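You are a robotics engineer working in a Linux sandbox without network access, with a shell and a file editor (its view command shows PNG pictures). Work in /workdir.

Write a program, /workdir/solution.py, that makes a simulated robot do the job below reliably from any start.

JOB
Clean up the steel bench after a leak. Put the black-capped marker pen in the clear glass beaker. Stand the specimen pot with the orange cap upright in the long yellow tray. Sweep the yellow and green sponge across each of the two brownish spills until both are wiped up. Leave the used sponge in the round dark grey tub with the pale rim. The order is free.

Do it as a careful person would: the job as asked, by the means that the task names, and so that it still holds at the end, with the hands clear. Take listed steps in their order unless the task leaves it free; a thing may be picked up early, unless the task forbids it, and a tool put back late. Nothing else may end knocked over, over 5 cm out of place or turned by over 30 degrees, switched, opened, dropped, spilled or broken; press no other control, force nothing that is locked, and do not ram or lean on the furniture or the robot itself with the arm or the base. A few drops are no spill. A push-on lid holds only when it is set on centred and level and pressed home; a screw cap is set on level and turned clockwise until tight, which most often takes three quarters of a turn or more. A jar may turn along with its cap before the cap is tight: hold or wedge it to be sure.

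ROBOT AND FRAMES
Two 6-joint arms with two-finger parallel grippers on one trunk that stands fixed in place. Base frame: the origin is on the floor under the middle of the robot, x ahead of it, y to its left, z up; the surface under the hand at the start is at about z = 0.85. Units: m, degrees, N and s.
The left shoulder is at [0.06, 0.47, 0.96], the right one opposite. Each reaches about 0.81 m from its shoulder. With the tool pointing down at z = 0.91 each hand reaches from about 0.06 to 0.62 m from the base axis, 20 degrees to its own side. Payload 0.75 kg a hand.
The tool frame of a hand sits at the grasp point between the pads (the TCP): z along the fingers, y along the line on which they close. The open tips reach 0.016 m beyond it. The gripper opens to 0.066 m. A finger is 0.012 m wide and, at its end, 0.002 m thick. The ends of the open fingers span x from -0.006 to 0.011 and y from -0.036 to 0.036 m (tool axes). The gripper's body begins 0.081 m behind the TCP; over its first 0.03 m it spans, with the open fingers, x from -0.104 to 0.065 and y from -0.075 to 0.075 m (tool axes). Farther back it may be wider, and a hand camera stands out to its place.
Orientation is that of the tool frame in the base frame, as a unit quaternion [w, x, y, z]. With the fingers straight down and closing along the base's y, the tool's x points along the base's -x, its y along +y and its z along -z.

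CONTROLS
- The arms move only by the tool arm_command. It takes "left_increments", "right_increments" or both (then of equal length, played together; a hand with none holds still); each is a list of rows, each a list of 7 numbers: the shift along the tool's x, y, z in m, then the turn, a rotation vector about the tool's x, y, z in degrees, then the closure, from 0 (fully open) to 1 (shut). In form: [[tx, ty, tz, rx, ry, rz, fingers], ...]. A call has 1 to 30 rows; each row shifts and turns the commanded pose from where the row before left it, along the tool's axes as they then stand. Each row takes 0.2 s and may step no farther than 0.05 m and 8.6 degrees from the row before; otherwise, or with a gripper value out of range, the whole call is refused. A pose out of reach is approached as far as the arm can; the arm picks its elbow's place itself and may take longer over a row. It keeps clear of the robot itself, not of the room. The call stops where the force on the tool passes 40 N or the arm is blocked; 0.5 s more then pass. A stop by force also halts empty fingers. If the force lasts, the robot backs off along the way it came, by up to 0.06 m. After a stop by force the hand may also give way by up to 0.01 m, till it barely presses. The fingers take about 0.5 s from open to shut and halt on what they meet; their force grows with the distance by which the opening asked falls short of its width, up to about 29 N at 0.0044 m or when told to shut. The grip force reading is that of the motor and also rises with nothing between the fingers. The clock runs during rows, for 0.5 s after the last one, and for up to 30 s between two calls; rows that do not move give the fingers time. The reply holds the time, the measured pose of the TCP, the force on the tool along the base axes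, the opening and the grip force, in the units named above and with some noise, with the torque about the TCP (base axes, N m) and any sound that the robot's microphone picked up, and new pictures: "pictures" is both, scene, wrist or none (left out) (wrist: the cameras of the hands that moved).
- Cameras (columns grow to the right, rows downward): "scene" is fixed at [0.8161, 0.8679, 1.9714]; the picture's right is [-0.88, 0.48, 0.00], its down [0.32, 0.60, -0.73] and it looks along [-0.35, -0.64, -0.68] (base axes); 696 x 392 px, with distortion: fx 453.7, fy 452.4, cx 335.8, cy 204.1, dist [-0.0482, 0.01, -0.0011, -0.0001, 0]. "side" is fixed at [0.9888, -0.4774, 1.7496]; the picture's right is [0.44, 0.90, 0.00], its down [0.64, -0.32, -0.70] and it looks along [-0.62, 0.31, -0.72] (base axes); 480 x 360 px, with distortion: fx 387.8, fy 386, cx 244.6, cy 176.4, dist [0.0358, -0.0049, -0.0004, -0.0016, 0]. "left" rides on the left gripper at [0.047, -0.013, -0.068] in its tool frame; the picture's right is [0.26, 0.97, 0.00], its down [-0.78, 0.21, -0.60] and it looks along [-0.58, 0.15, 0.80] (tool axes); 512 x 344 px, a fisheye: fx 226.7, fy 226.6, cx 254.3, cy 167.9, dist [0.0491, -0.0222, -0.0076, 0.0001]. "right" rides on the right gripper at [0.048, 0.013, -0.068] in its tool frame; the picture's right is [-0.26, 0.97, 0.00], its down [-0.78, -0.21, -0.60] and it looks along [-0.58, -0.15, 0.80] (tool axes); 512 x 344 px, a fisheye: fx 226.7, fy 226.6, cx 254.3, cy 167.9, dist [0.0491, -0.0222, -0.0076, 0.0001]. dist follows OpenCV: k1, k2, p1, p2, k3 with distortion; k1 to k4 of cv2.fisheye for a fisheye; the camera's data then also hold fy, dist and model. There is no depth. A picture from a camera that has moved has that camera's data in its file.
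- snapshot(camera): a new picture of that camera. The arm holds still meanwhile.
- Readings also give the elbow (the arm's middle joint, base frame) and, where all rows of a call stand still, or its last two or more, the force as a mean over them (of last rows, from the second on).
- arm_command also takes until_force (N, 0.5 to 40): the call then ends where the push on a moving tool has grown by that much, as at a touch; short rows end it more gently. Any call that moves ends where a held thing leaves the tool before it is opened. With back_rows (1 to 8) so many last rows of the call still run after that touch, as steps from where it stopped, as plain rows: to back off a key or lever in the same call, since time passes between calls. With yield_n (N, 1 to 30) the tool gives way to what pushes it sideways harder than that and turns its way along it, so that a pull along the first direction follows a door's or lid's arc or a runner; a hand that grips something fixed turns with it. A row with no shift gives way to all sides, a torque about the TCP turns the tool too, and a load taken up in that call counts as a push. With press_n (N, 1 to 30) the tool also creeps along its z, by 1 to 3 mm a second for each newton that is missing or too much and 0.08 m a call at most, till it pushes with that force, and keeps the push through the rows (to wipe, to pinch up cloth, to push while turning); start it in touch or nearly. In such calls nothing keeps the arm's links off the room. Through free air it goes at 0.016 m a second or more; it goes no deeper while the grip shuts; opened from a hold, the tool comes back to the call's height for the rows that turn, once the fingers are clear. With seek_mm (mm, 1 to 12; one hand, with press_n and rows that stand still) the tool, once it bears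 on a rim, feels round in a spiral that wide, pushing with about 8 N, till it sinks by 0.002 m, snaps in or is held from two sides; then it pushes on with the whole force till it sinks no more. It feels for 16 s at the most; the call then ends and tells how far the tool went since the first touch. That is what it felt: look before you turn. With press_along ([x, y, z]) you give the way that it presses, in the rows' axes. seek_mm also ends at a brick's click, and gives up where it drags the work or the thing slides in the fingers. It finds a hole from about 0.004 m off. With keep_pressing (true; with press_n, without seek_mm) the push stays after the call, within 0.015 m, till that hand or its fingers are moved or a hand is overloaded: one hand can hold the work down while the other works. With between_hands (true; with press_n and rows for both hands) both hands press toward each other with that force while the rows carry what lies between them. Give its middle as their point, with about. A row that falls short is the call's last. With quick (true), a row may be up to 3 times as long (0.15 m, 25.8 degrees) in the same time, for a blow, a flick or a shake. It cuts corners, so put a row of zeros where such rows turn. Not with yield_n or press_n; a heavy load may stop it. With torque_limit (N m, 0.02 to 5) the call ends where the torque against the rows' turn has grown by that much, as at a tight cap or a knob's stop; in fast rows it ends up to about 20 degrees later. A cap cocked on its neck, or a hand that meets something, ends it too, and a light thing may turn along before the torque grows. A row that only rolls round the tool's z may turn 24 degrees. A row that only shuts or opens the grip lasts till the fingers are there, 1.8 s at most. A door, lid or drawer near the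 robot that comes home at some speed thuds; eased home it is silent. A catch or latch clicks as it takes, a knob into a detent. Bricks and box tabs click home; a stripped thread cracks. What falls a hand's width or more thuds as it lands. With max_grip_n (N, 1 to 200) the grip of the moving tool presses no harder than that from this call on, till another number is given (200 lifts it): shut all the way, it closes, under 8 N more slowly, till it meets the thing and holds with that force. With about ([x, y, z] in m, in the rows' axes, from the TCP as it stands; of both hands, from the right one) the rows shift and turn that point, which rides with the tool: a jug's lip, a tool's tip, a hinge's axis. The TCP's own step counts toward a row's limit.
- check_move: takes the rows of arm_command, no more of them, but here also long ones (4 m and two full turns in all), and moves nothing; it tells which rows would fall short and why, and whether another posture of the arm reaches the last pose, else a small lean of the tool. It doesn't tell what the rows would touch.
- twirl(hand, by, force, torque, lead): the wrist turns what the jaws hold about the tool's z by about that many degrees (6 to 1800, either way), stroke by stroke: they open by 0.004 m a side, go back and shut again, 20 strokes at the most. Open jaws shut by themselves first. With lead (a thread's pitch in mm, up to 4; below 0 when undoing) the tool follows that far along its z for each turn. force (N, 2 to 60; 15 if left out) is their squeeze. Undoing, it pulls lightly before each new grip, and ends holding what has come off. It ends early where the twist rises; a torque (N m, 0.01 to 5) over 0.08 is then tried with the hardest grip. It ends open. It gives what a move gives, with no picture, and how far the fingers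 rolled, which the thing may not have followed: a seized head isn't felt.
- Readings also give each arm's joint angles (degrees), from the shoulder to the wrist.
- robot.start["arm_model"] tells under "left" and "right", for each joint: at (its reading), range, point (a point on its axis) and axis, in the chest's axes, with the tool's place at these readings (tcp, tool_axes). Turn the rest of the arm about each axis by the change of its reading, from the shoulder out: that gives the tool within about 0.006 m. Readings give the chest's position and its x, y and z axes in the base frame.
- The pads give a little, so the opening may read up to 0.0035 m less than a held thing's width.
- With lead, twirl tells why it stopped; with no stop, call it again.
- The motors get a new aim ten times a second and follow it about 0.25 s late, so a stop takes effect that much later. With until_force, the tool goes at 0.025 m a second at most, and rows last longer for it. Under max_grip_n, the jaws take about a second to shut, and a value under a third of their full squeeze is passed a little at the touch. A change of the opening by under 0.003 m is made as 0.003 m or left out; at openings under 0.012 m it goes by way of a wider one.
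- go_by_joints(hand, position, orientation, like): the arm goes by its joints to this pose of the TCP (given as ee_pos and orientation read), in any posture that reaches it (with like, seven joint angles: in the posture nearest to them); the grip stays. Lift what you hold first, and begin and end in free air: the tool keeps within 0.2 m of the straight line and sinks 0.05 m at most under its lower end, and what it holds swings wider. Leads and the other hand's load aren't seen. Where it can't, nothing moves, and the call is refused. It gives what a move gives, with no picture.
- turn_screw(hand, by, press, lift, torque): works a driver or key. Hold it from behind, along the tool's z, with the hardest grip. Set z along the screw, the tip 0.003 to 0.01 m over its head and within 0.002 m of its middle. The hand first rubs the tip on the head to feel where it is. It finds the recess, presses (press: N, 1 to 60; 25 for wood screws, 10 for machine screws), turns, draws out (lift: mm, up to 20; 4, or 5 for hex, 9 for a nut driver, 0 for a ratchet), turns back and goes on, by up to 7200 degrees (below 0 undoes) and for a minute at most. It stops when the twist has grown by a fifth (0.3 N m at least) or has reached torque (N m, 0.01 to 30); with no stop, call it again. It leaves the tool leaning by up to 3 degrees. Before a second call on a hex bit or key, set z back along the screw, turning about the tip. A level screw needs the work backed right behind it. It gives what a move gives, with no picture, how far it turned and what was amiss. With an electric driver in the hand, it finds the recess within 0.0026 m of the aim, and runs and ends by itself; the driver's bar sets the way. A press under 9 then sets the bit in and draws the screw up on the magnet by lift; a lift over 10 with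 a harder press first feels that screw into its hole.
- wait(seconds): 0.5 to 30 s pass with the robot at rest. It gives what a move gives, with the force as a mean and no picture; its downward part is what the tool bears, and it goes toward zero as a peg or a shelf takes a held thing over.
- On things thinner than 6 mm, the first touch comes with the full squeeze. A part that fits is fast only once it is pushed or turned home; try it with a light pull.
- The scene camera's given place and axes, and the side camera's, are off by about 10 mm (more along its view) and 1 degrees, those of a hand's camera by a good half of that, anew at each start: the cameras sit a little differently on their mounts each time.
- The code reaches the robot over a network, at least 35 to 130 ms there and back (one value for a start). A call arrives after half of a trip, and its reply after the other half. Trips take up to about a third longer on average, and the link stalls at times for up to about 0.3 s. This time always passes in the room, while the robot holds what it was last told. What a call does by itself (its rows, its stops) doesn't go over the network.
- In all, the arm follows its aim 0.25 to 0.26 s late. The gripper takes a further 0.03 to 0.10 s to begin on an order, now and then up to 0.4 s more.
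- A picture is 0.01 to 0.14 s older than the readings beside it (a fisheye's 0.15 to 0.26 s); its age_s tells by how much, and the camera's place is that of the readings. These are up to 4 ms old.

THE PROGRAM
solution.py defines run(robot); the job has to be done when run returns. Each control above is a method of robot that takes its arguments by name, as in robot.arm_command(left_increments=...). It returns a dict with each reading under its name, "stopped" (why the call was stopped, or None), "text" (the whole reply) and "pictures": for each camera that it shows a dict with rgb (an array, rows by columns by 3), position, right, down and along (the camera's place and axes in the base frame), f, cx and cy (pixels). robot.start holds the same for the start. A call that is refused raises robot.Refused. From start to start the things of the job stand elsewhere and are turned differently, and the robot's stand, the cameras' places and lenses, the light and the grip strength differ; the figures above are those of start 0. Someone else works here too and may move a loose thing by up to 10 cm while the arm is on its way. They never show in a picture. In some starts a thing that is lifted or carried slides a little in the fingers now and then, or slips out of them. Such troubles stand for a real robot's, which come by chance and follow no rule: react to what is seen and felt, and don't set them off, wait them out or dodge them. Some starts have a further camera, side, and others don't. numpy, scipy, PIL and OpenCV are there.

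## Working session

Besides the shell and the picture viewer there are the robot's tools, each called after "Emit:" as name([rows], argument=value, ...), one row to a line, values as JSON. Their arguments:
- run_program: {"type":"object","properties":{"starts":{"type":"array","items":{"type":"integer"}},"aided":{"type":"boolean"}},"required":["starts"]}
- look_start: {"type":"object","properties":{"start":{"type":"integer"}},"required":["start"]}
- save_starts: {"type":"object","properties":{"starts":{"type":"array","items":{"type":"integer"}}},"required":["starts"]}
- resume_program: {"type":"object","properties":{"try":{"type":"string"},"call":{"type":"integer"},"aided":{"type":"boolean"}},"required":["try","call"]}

Start 0 reads:
time_s: 0.0
left_ee_pos: [0.2682, 0.1105, 1.1762]
left_orientation: [-0.003, 0.001, 1.0, 0.005]
left_contact_force: [0.9, -0.7, 0.5]
left_torque: [0.0, -0.04, -0.02]
left_gripper_width: 0.066
left_grasp_force: 0.0
left_joint angles: [59.9, 20.9, 0.0, 37.6, 0.1, 122.3, 59.8]
left_elbow: [0.141, 0.3298, 1.2189]
right_ee_pos: [0.2716, -0.1024, 1.177]
right_orientation: [-0.003, -0.001, 1.0, -0.004]
right_contact_force: [0.1, 0.0, -0.1]
right_torque: [-0.04, 0.01, -0.03]
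right_gripper_width: 0.066
right_grasp_force: 0.1
right_joint angles: [60.0, 24.2, 0.0, 31.9, 0.0, 124.6, 59.9]
right_elbow: [0.1489, -0.316, 1.209]
chest position: [-0.0001, -0.0001, 0.96]
chest axes: [[1.0, 0.0004, 0.0], [-0.0004, 1.0, 0.0], [0.0, 0.0, 1.0]]
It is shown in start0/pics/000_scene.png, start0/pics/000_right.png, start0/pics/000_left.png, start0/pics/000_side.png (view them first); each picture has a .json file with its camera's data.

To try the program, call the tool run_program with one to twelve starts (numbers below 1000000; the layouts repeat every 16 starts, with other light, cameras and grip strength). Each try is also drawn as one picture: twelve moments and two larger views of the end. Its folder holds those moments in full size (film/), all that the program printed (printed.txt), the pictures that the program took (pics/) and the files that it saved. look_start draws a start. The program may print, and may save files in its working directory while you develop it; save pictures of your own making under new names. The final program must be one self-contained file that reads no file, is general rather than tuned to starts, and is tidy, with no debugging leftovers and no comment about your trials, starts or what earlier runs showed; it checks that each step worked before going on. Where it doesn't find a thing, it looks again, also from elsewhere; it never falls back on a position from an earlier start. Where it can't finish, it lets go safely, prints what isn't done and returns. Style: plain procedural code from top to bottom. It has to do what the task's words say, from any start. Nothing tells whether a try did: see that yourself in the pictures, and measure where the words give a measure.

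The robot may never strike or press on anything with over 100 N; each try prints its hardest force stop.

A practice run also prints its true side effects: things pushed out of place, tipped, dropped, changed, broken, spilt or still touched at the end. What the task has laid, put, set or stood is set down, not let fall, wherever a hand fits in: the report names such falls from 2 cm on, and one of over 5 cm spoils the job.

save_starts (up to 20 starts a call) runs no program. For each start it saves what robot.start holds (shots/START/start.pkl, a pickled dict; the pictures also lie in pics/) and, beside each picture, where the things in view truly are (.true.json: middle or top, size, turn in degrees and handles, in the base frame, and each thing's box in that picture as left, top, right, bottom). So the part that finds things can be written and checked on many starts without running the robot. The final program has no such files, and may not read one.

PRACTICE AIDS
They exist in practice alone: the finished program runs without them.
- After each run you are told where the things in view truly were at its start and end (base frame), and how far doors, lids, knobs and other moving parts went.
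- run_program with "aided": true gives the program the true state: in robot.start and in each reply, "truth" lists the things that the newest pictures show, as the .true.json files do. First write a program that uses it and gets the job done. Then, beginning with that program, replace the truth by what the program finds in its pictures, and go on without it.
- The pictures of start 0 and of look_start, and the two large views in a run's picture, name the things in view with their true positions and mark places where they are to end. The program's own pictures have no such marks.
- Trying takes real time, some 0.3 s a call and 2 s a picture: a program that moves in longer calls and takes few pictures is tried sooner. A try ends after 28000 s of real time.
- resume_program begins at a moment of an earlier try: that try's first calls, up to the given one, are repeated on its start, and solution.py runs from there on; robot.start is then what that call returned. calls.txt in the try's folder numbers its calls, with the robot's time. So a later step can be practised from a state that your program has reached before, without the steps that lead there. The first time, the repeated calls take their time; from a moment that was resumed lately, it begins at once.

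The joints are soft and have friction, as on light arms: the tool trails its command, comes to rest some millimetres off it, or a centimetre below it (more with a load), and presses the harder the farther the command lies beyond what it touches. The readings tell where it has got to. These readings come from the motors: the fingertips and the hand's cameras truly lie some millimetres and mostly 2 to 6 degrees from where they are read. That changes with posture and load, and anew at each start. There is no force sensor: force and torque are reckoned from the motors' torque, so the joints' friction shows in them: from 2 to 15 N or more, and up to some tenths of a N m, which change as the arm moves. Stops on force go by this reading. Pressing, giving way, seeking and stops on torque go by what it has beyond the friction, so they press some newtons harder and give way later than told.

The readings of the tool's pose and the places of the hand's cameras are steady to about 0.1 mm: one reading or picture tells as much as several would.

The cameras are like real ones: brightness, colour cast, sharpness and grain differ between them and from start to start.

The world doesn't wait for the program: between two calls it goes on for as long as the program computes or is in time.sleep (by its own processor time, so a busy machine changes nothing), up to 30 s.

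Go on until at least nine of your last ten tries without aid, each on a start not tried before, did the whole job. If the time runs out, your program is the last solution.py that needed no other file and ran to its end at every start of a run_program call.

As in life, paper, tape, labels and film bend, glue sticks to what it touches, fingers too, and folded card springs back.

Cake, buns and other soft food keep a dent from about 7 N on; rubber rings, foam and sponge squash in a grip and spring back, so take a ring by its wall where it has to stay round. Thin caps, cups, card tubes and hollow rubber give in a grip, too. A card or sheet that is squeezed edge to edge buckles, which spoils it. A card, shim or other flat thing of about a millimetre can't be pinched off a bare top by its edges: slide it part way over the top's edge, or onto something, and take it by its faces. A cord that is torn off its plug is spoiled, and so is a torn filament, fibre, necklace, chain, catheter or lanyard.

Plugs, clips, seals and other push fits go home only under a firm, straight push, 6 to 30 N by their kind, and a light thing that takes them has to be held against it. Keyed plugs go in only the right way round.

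```bash
cd /workdir; ls -laR . | head -60; cat start0/pics/000_scene.json; nproc; free -g; python3 -c "import cv2,scipy,numpy,sys;print(cv2.__version__,scipy.__version__,numpy.__version__,sys.version)"; pip list 2>/dev/null
```

```text
.:
total 16
drwxr-xr-x  4 agent agent 4096 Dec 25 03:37 .
drwxr-xr-x 22 root  root  4096 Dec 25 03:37 ..
drwxr-xr-x  2 agent agent 4096 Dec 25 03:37 pics
drwxr-xr-x  3 agent agent 4096 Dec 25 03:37 start0

./pics:
total 8
drwxr-xr-x 2 agent agent 4096 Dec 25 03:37 .
drwxr-xr-x 4 agent agent 4096 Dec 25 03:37 ..

./start0:
total 12
drwxr-xr-x 3 agent agent 4096 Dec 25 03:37 .
drwxr-xr-x 4 agent agent 4096 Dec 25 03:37 ..
drwxr-xr-x 2 agent agent 4096 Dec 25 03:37 pics

./start0/pics:
total 1328
drwxr-xr-x 2 agent agent   4096 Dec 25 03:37 .
drwxr-xr-x 3 agent agent   4096 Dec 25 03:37 ..
-rw-r--r-- 1 agent agent    272 Jan  1  1970 000_left.json
-rw-r--r-- 1 agent agent 304941 Jan  1  1970 000_left.png
-rw-r--r-- 1 agent agent    277 Jan  1  1970 000_right.json
-rw-r--r-- 1 agent agent 278422 Jan  1  1970 000_right.png
-rw-r--r-- 1 agent agent    275 Jan  1  1970 000_scene.json
-rw-r--r-- 1 agent agent 464634 Jan  1  1970 000_scene.png
-rw-r--r-- 1 agent agent    277 Jan  1  1970 000_side.json
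-rw-r--r-- 1 agent agent 278822 Jan  1  1970 000_side.png
{"position": [0.8161, 0.8679, 1.9714], "right": [-0.8798, 0.4753, 0.0], "down": [0.3239, 0.5995, -0.7319], "along": [-0.3479, -0.644, -0.6814], "f": 453.7, "cx": 335.8, "cy": 204.1, "fy": 452.4, "dist": [-0.0482, 0.01, -0.0011, -0.0001, 0], "model": "radial", "age_s": 0.112}2
               total        used        free      shared  buff/cache   available
Mem:               3           0           3           0           0           3
Swap:              0           0           0
4.12.0 1.16.1 2.3.5 3.13.15 (main, Aug  5 2026, 12:25:43) [GCC 15.3.0]
```

View /workdir/start0/pics/000_scene.png

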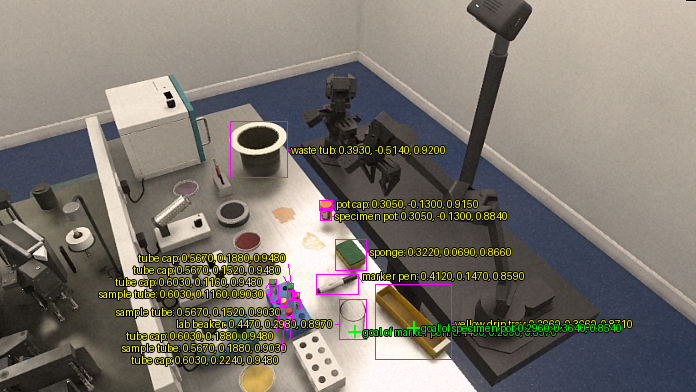

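View /workdir/start0/pics/000_right.png

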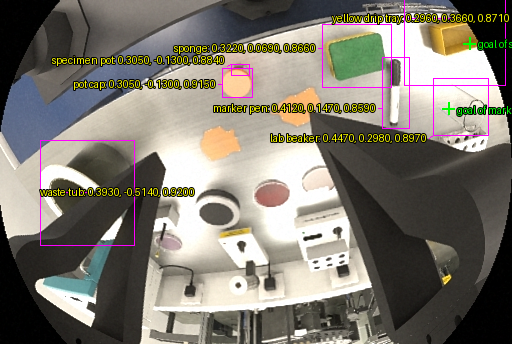

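View /workdir/start0/pics/000_left.png

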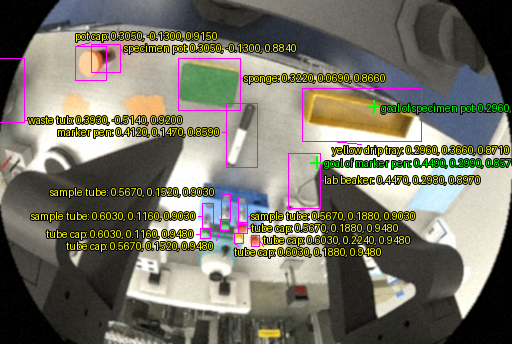

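View /workdir/start0/pics/000_side.png

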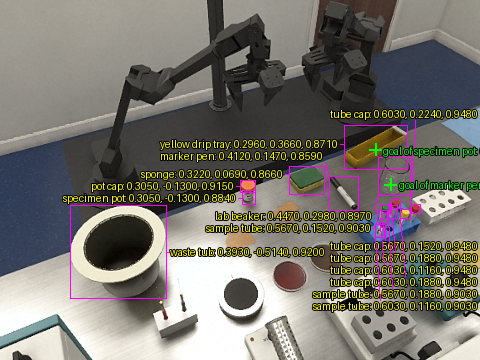

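Emit:
save_starts(starts=[0,1,2,3,4,5,6,7,8,9,10,11,12,13,14,15,16,17,18,19])

```text
shots/0: start.pkl, pics/000_scene.true.json, pics/000_right.true.json, pics/000_left.true.json, pics/000_side.true.json
shots/1: start.pkl, pics/000_scene.true.json, pics/000_right.true.json, pics/000_left.true.json, pics/000_side.true.json
shots/2: start.pkl, pics/000_scene.true.json, pics/000_right.true.json, pics/000_left.true.json, pics/000_side.true.json
shots/3: start.pkl, pics/000_scene.true.json, pics/000_right.true.json, pics/000_left.true.json, pics/000_side.true.json
shots/4: start.pkl, pics/000_scene.true.json, pics/000_right.true.json, pics/000_left.true.json, pics/000_side.true.json
shots/5: start.pkl, pics/000_scene.true.json, pics/000_right.true.json, pics/000_left.true.json, pics/000_side.true.json
shots/6: start.pkl, pics/000_scene.true.json, pics/000_right.true.json, pics/000_left.true.json, pics/000_side.true.json
shots/7: start.pkl, pics/000_scene.true.json, pics/000_right.true.json, pics/000_left.true.json, pics/000_side.true.json
shots/8: start.pkl, pics/000_scene.true.json, pics/000_right.true.json, pics/000_left.true.json, pics/000_side.true.json
shots/9: start.pkl, pics/000_scene.true.json, pics/000_right.true.json, pics/000_left.true.json, pics/000_side.true.json
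shots/10: start.pkl, pics/000_scene.true.json, pics/000_right.true.json, pics/000_left.true.json, pics/000_side.true.json
shots/11: start.pkl, pics/000_scene.true.json, pics/000_right.true.json, pics/000_left.true.json, pics/000_side.true.json
shots/12: start.pkl, pics/000_scene.true.json, pics/000_right.true.json, pics/000_left.true.json, pics/000_side.true.json
shots/13: start.pkl, pics/000_scene.true.json, pics/000_right.true.json, pics/000_left.true.json, pics/000_side.true.json
shots/14: start.pkl, pics/000_scene.true.json, pics/000_right.true.json, pics/000_left.true.json, pics/000_side.true.json
shots/15: start.pkl, pics/000_scene.true.json, pics/000_right.true.json, pics/000_left.true.json, pics/000_side.true.json
shots/16: start.pkl, pics/000_scene.true.json, pics/000_right.true.json, pics/000_left.true.json, pics/000_side.true.json
shots/17: start.pkl, pics/000_scene.true.json, pics/000_right.true.json, pics/000_left.true.json, pics/000_side.true.json
shots/18: start.pkl, pics/000_scene.true.json, pics/000_right.true.json, pics/000_left.true.json, pics/000_side.true.json
shots/19: start.pkl, pics/000_scene.true.json, pics/000_right.true.json, pics/000_left.true.json, pics/000_side.true.json
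```

```bash
cd /workdir; ls -R shots/0 shots/1; cat shots/0/pics/000_scene.true.json; python3 -c "
import pickle,numpy as np
s=pickle.load(open('shots/0/start.pkl','rb'))
for k,v in s.items():
    if k=='pictures':
        for c,p in v.items(): print(c,{a:(b if a!='rgb' else b.shape) for a,b in p.items()})
    else: print(k,v)
"
```

```text
shots/0:
pics
start.pkl

shots/0/pics:
000_left.json
000_left.png
000_left.true.json
000_right.json
000_right.png
000_right.true.json
000_scene.json
000_scene.png
000_scene.true.json
000_side.json
000_side.png
000_side.true.json

shots/1:
pics
start.pkl

shots/1/pics:
000_left.json
000_left.png
000_left.true.json
000_right.json
000_right.png
000_right.true.json
000_scene.json
000_scene.png
000_scene.true.json
000_side.json
000_side.png
000_side.true.json
{"time_s": 0.0, "things": [{"name": "marker pen", "centre": [0.412, 0.147, 0.859], "size": [0.135, 0.02, 0.018], "yaw": 177.0, "tilt": 0, "foot_top_z": [0.85, 0.868], "box": [316, 274, 358, 294]}, {"name": "lab beaker", "centre": [0.447, 0.298, 0.897], "size": [0.075, 0.071, 0.095], "yaw": 23.0, "tilt": 0, "foot_top_z": [0.85, 0.945], "box": [339, 299, 366, 339]}, {"name": "specimen pot", "centre": [0.305, -0.13, 0.884], "size": [0.036, 0.034, 0.068], "yaw": 90.0, "tilt": 0, "foot_top_z": [0.85, 0.918], "box": [320, 208, 331, 220]}, {"name": "drip tray", "top": [0.296, 0.364, 0.854], "size": [0.234, 0.05], "yaw": -81.0}, {"name": "sponge", "centre": [0.322, 0.069, 0.866], "corners": [[0.29, 0.112, 0.853], [0.294, 0.023, 0.853], [0.354, 0.026, 0.853], [0.35, 0.115, 0.879]], "top_z": 0.882, "box": [335, 239, 366, 270]}, {"name": "waste tub", "centre": [0.393, -0.514, 0.92], "size": [0.216, 0.211, 0.14], "yaw": -9.0, "tilt": 0, "foot_top_z": [0.85, 0.99], "box": [230, 121, 287, 177]},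 {"name": "pot cap", "centre": [0.305, -0.13, 0.915], "size": [0.042, 0.042, 0.013], "yaw": 90.0, "tilt": 0, "foot_top_z": [0.908, 0.921], "box": [319, 200, 332, 210]}, {"name": "tube cap", "centre": [0.567, 0.152, 0.948], "size": [0.018, 0.018, 0.014], "yaw": -99.0, "tilt": 0, "foot_top_z": [0.941, 0.955], "box": [287, 283, 293, 291]}, {"name": "tube cap", "centre": [0.567, 0.188, 0.948], "size": [0.018, 0.018, 0.014], "yaw": -110.0, "tilt": 0, "foot_top_z": [0.941, 0.955], "box": [292, 292, 299, 300]}, {"name": "tube cap", "centre": [0.603, 0.116, 0.948], "size": [0.018, 0.018, 0.014], "yaw": -66.0, "tilt": 0, "foot_top_z": [0.941, 0.955], "box": [269, 279, 276, 287]}, {"name": "yellow drip tray", "centre": [0.296, 0.366, 0.871], "size": [0.243, 0.056, 0.042], "yaw": -81.0, "tilt": 0, "foot_top_z": [0.85, 0.892], "box": [375, 284, 451, 359]}, {"name": "sample tube", "centre": [0.567, 0.152, 0.903], "size": [0.016, 0.016, 0.098], "yaw": -99.0, "tilt": 0, "foot_top_z": [0.854, 0.952], "box": [287, 290, 294, 300]}, {"name": "tube cap", "centre": [0.603, 0.188, 0.948], "size": [0.018, 0.018, 0.014], "yaw": -77.0, "tilt": 0, "foot_top_z": [0.941, 0.955], "box": [280, 297, 287, 306]}, {"name": "sample tube", "centre": [0.567, 0.188, 0.903], "size": [0.016, 0.016, 0.098], "yaw": -110.0, "tilt": 0, "foot_top_z": [0.854, 0.952], "box": [293, 299, 300, 309]}, {"name": "tube cap", "centre": [0.603, 0.224, 0.948], "size": [0.018, 0.018, 0.014], "yaw": -88.0, "tilt": 0, "foot_top_z": [0.941, 0.955], "box": [285, 307, 293, 316]}, {"name": "sample tube", "centre": [0.603, 0.116, 0.903], "size": [0.016, 0.016, 0.098], "yaw": -66.0, "tilt": 0, "foot_top_z": [0.854, 0.952], "box": [270, 285, 278, 302]}]}stopped None
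text time_s: 0.0
left_ee_pos: [0.2682, 0.1105, 1.1762]
left_orientation: [-0.003, 0.001, 1.0, 0.005]
left_contact_force: [0.9, -0.7, 0.5]
left_torque: [0.0, -0.04, -0.02]
left_gripper_width: 0.066
left_grasp_force: 0.0
left_joint angles: [59.9, 20.9, 0.0, 37.6, 0.1, 122.3, 59.8]
left_elbow: [0.141, 0.3298, 1.2189]
right_ee_pos: [0.2716, -0.1024, 1.177]
right_orientation: [-0.003, -0.001, 1.0, -0.004]
right_contact_force: [0.1, 0.0, -0.1]
right_torque: [-0.04, 0.01, -0.03]
right_gripper_width: 0.066
right_grasp_force: 0.1
right_joint angles: [60.0, 24.2, 0.0, 31.9, 0.0, 124.6, 59.9]
right_elbow: [0.1489, -0.316, 1.209]
chest position: [-0.0001, -0.0001, 0.96]
chest axes: [[1.0, 0.0004, 0.0], [-0.0004, 1.0, 0.0], [0.0, 0.0, 1.0]]
time_s 0.0
left_ee_pos [0.2682, 0.1105, 1.1762]
left_orientation [-0.003, 0.001, 1.0, 0.005]
left_contact_force [0.9, -0.7, 0.5]
left_torque [0.0, -0.04, -0.02]
left_gripper_width 0.066
left_grasp_force 0.0
left_joint angles [59.9, 20.9, 0.0, 37.6, 0.1, 122.3, 59.8]
left_elbow [0.141, 0.3298, 1.2189]
right_ee_pos [0.2716, -0.1024, 1.177]
right_orientation [-0.003, -0.001, 1.0, -0.004]
right_contact_force [0.1, 0.0, -0.1]
right_torque [-0.04, 0.01, -0.03]
right_gripper_width 0.066
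right_grasp_force 0.1
right_joint angles [60.0, 24.2, 0.0, 31.9, 0.0, 124.6, 59.9]
right_elbow [0.1489, -0.316, 1.209]
chest position [-0.0001, -0.0001, 0.96]
chest axes [[1.0, 0.0004, 0.0], [-0.0004, 1.0, 0.0], [0.0, 0.0, 1.0]]
scene {'position': array([0.8161, 0.8679, 1.9714]), 'right': array([-0.8798,  0.4753,  0.    ]), 'down': array([ 0.3239,  0.5995, -0.7319]), 'along': array([-0.3479, -0.644 , -0.6814]), 'f': 453.7, 'cx': 335.8, 'cy': 204.1, 'fy': 452.4, 'dist': array([-0.0482,  0.01  , -0.0011, -0.0001,  0.    ]), 'model': 'radial', 'age_s': 0.112, 'rgb': (392, 696, 3)}
right {'position': array([ 0.2242, -0.0887,  1.2448]), 'right': array([ 0.2533,  0.9673, -0.0113]), 'down': array([ 0.7793, -0.197 ,  0.5949]), 'along': array([ 0.5733, -0.1595, -0.8037]), 'f': 226.7, 'cx': 254.3, 'cy': 167.9, 'fy': 226.6, 'dist': array([ 0.0491, -0.0222, -0.0076,  0.0001]), 'model': 'fisheye', 'age_s': 0.172, 'rgb': (344, 512, 3)}
left {'position': array([0.2216, 0.0967, 1.2446]), 'right': array([-0.256 ,  0.9666,  0.0109]), 'down': array([0.78  , 0.1999, 0.5931]), 'along': array([ 0.5711,  0.1604, -0.8051]), 'f': 226.7, 'cx': 254.3, 'cy': 167.9, 'fy': 226.6, 'dist': array([ 0.0491, -0.0222, -0.0076,  0.0001]), 'model': 'fisheye', 'age_s': 0.226, 'rgb': (344, 512, 3)}
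side {'position': array([ 0.9888, -0.4774,  1.7496]), 'right': array([0.4426, 0.8967, 0.    ]), 'down': array([ 0.6442, -0.318 , -0.6956]), 'along': array([-0.6237,  0.3079, -0.7184]), 'f': 387.8, 'cx': 244.6, 'cy': 176.4, 'fy': 386.0, 'dist': array([ 0.0358, -0.0049, -0.0004, -0.0016,  0.    ]), 'model': 'radial', 'age_s': 0.074, 'rgb': (360, 480, 3)}
arm_model {'left': {'at': [59.86, 20.85, 0.01, 37.65, 0.14, 122.25, 59.79], 'range': [[-175.0, 175.0], [-104.0, 70.0], [0.0, 0.0], [2.0, 178.0], [-175.0, 175.0], [-105.0, 126.0], [-175.0, 175.0]], 'point': [[0.06, 0.47, -0.0481], [0.06, 0.47, 0.0], [0.06, 0.47, 0.0], [0.1416, 0.3295, 0.2592], [0.2272, 0.1821, 0.3637], [0.27, 0.1083, 0.4159], [0.2692, 0.1094, 0.3112]], 'axis': [[0.0, 0.0, -1.0], [0.8648, 0.5022, 0.0], [0.0, 0.0, 0.0], [0.8648, 0.5022, 0.0], [-0.4282, 0.7373, -0.5225], [0.8654, 0.5011, -0.0021], [0.0084, -0.0103, 0.9999]], 'slides': [False, False, False, False, False, False, False], 'tcp': [0.2684, 0.1104, 0.2162], 'tool_axes': [[-1.0, 0.0015, 0.0076], [0.0016, 0.9999, 0.0103], [-0.0076, 0.0103, -0.9999]]}, 'right': {'at': [60.05, 24.22, 0.0, 31.86, 0.02, 124.56, 59.95], 'range': [[-175.0, 175.0], [-104.0, 70.0], [0.0, 0.0], [2.0, 178.0], [-175.0, 175.0], [-105.0, 126.0], [-175.0, 175.0]], 'point': [[0.06, -0.47, -0.048], [0.06, -0.47, 0.0], [0.06, -0.47, 0.0], [0.1486, -0.3163, 0.2492], [0.2314, -0.1725, 0.3607], [0.2729, -0.1006, 0.4165], [0.2722, -0.1016, 0.3118]], 'axis': [[0.0, 0.0, 1.0], [-0.8664, 0.4993, 0.0], [0.0, 0.0, 0.0], [-0.8664, 0.4993, 0.0], [0.4143, 0.719, 0.558], [-0.8666, 0.4991, 0.0003], [-0.0059, -0.0096, -0.9999]], 'slides': [False, False, False, False, False, False, False], 'tcp': [0.2718, -0.1025, 0.2168], 'tool_axes': [[-1.0, -0.0011, 0.0051], [-0.0012, 1.0, -0.0096], [-0.0051, -0.0096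, -0.9999]]}}
```

```bash
cd /workdir; mkdir -p v; cat > mont.py <<'E'
import pickle,numpy as np,cv2,sys
def load(s): return pickle.load(open(f'shots/{s}/start.pkl','rb'))
for cam,cols in (('scene',2),('side',3),('left',3),('right',3)):
    ims=[]
    for s in range(20):
        st=load(s)
        if cam in st:
            im=st[cam]['rgb'][:,:,::-1].copy(); cv2.putText(im,str(s),(5,20),0,0.7,(0,0,255),2); ims.append(im)
    print(cam,[i.shape for i in ims])
    H=max(i.shape[0] for i in ims);W=max(i.shape[1] for i in ims)
    ims=[cv2.copyMakeBorder(i,0,H-i.shape[0],0,W-i.shape[1],0) for i in ims]
    n=cols*3
    for k in range(0,len(ims),n):
        g=ims[k:k+n]; g+= [np.zeros_like(ims[0])]*((-len(g))%cols)
        cv2.imwrite(f'v/{cam}_{k//n}.png',np.vstack([np.hstack(g[i:i+cols]) for i in range(0,len(g),cols)]))
E
python3 mont.py; python3 - <<'E'
import json,pickle,numpy as np
for s in range(20):
    st=pickle.load(open(f'/workdir/shots/{s}/start.pkl','rb'))
    T={}
    import glob
    for f in glob.glob(f'/workdir/shots/{s}/pics/*.true.json'):
        for t in json.load(open(f))['things']:
            T[t['name']]=t
    print(s,'scene',st['scene']['position'],'side',st['side']['position'] if 'side' in st else None, st['left_ee_pos'],st['right_ee_pos'],st['chest position'],st['arm_model']['left']['point'][1])
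    for n in T:
        if 'tube' in n: continue
        t=T[n]; print('   ',n,{k:v for k,v in t.items() if k not in('name','box','tilt')})
E
```

```text
scene []Traceback (most recent call last):
  File "/workdir/mont.py", line 10, in <module>
    H=max(i.shape[0] for i in ims);W=max(i.shape[1] for i in ims)
ValueError: max() iterable argument is empty
Traceback (most recent call last):
  File "<stdin>", line 9, in <module>
KeyError: 'scene'
```

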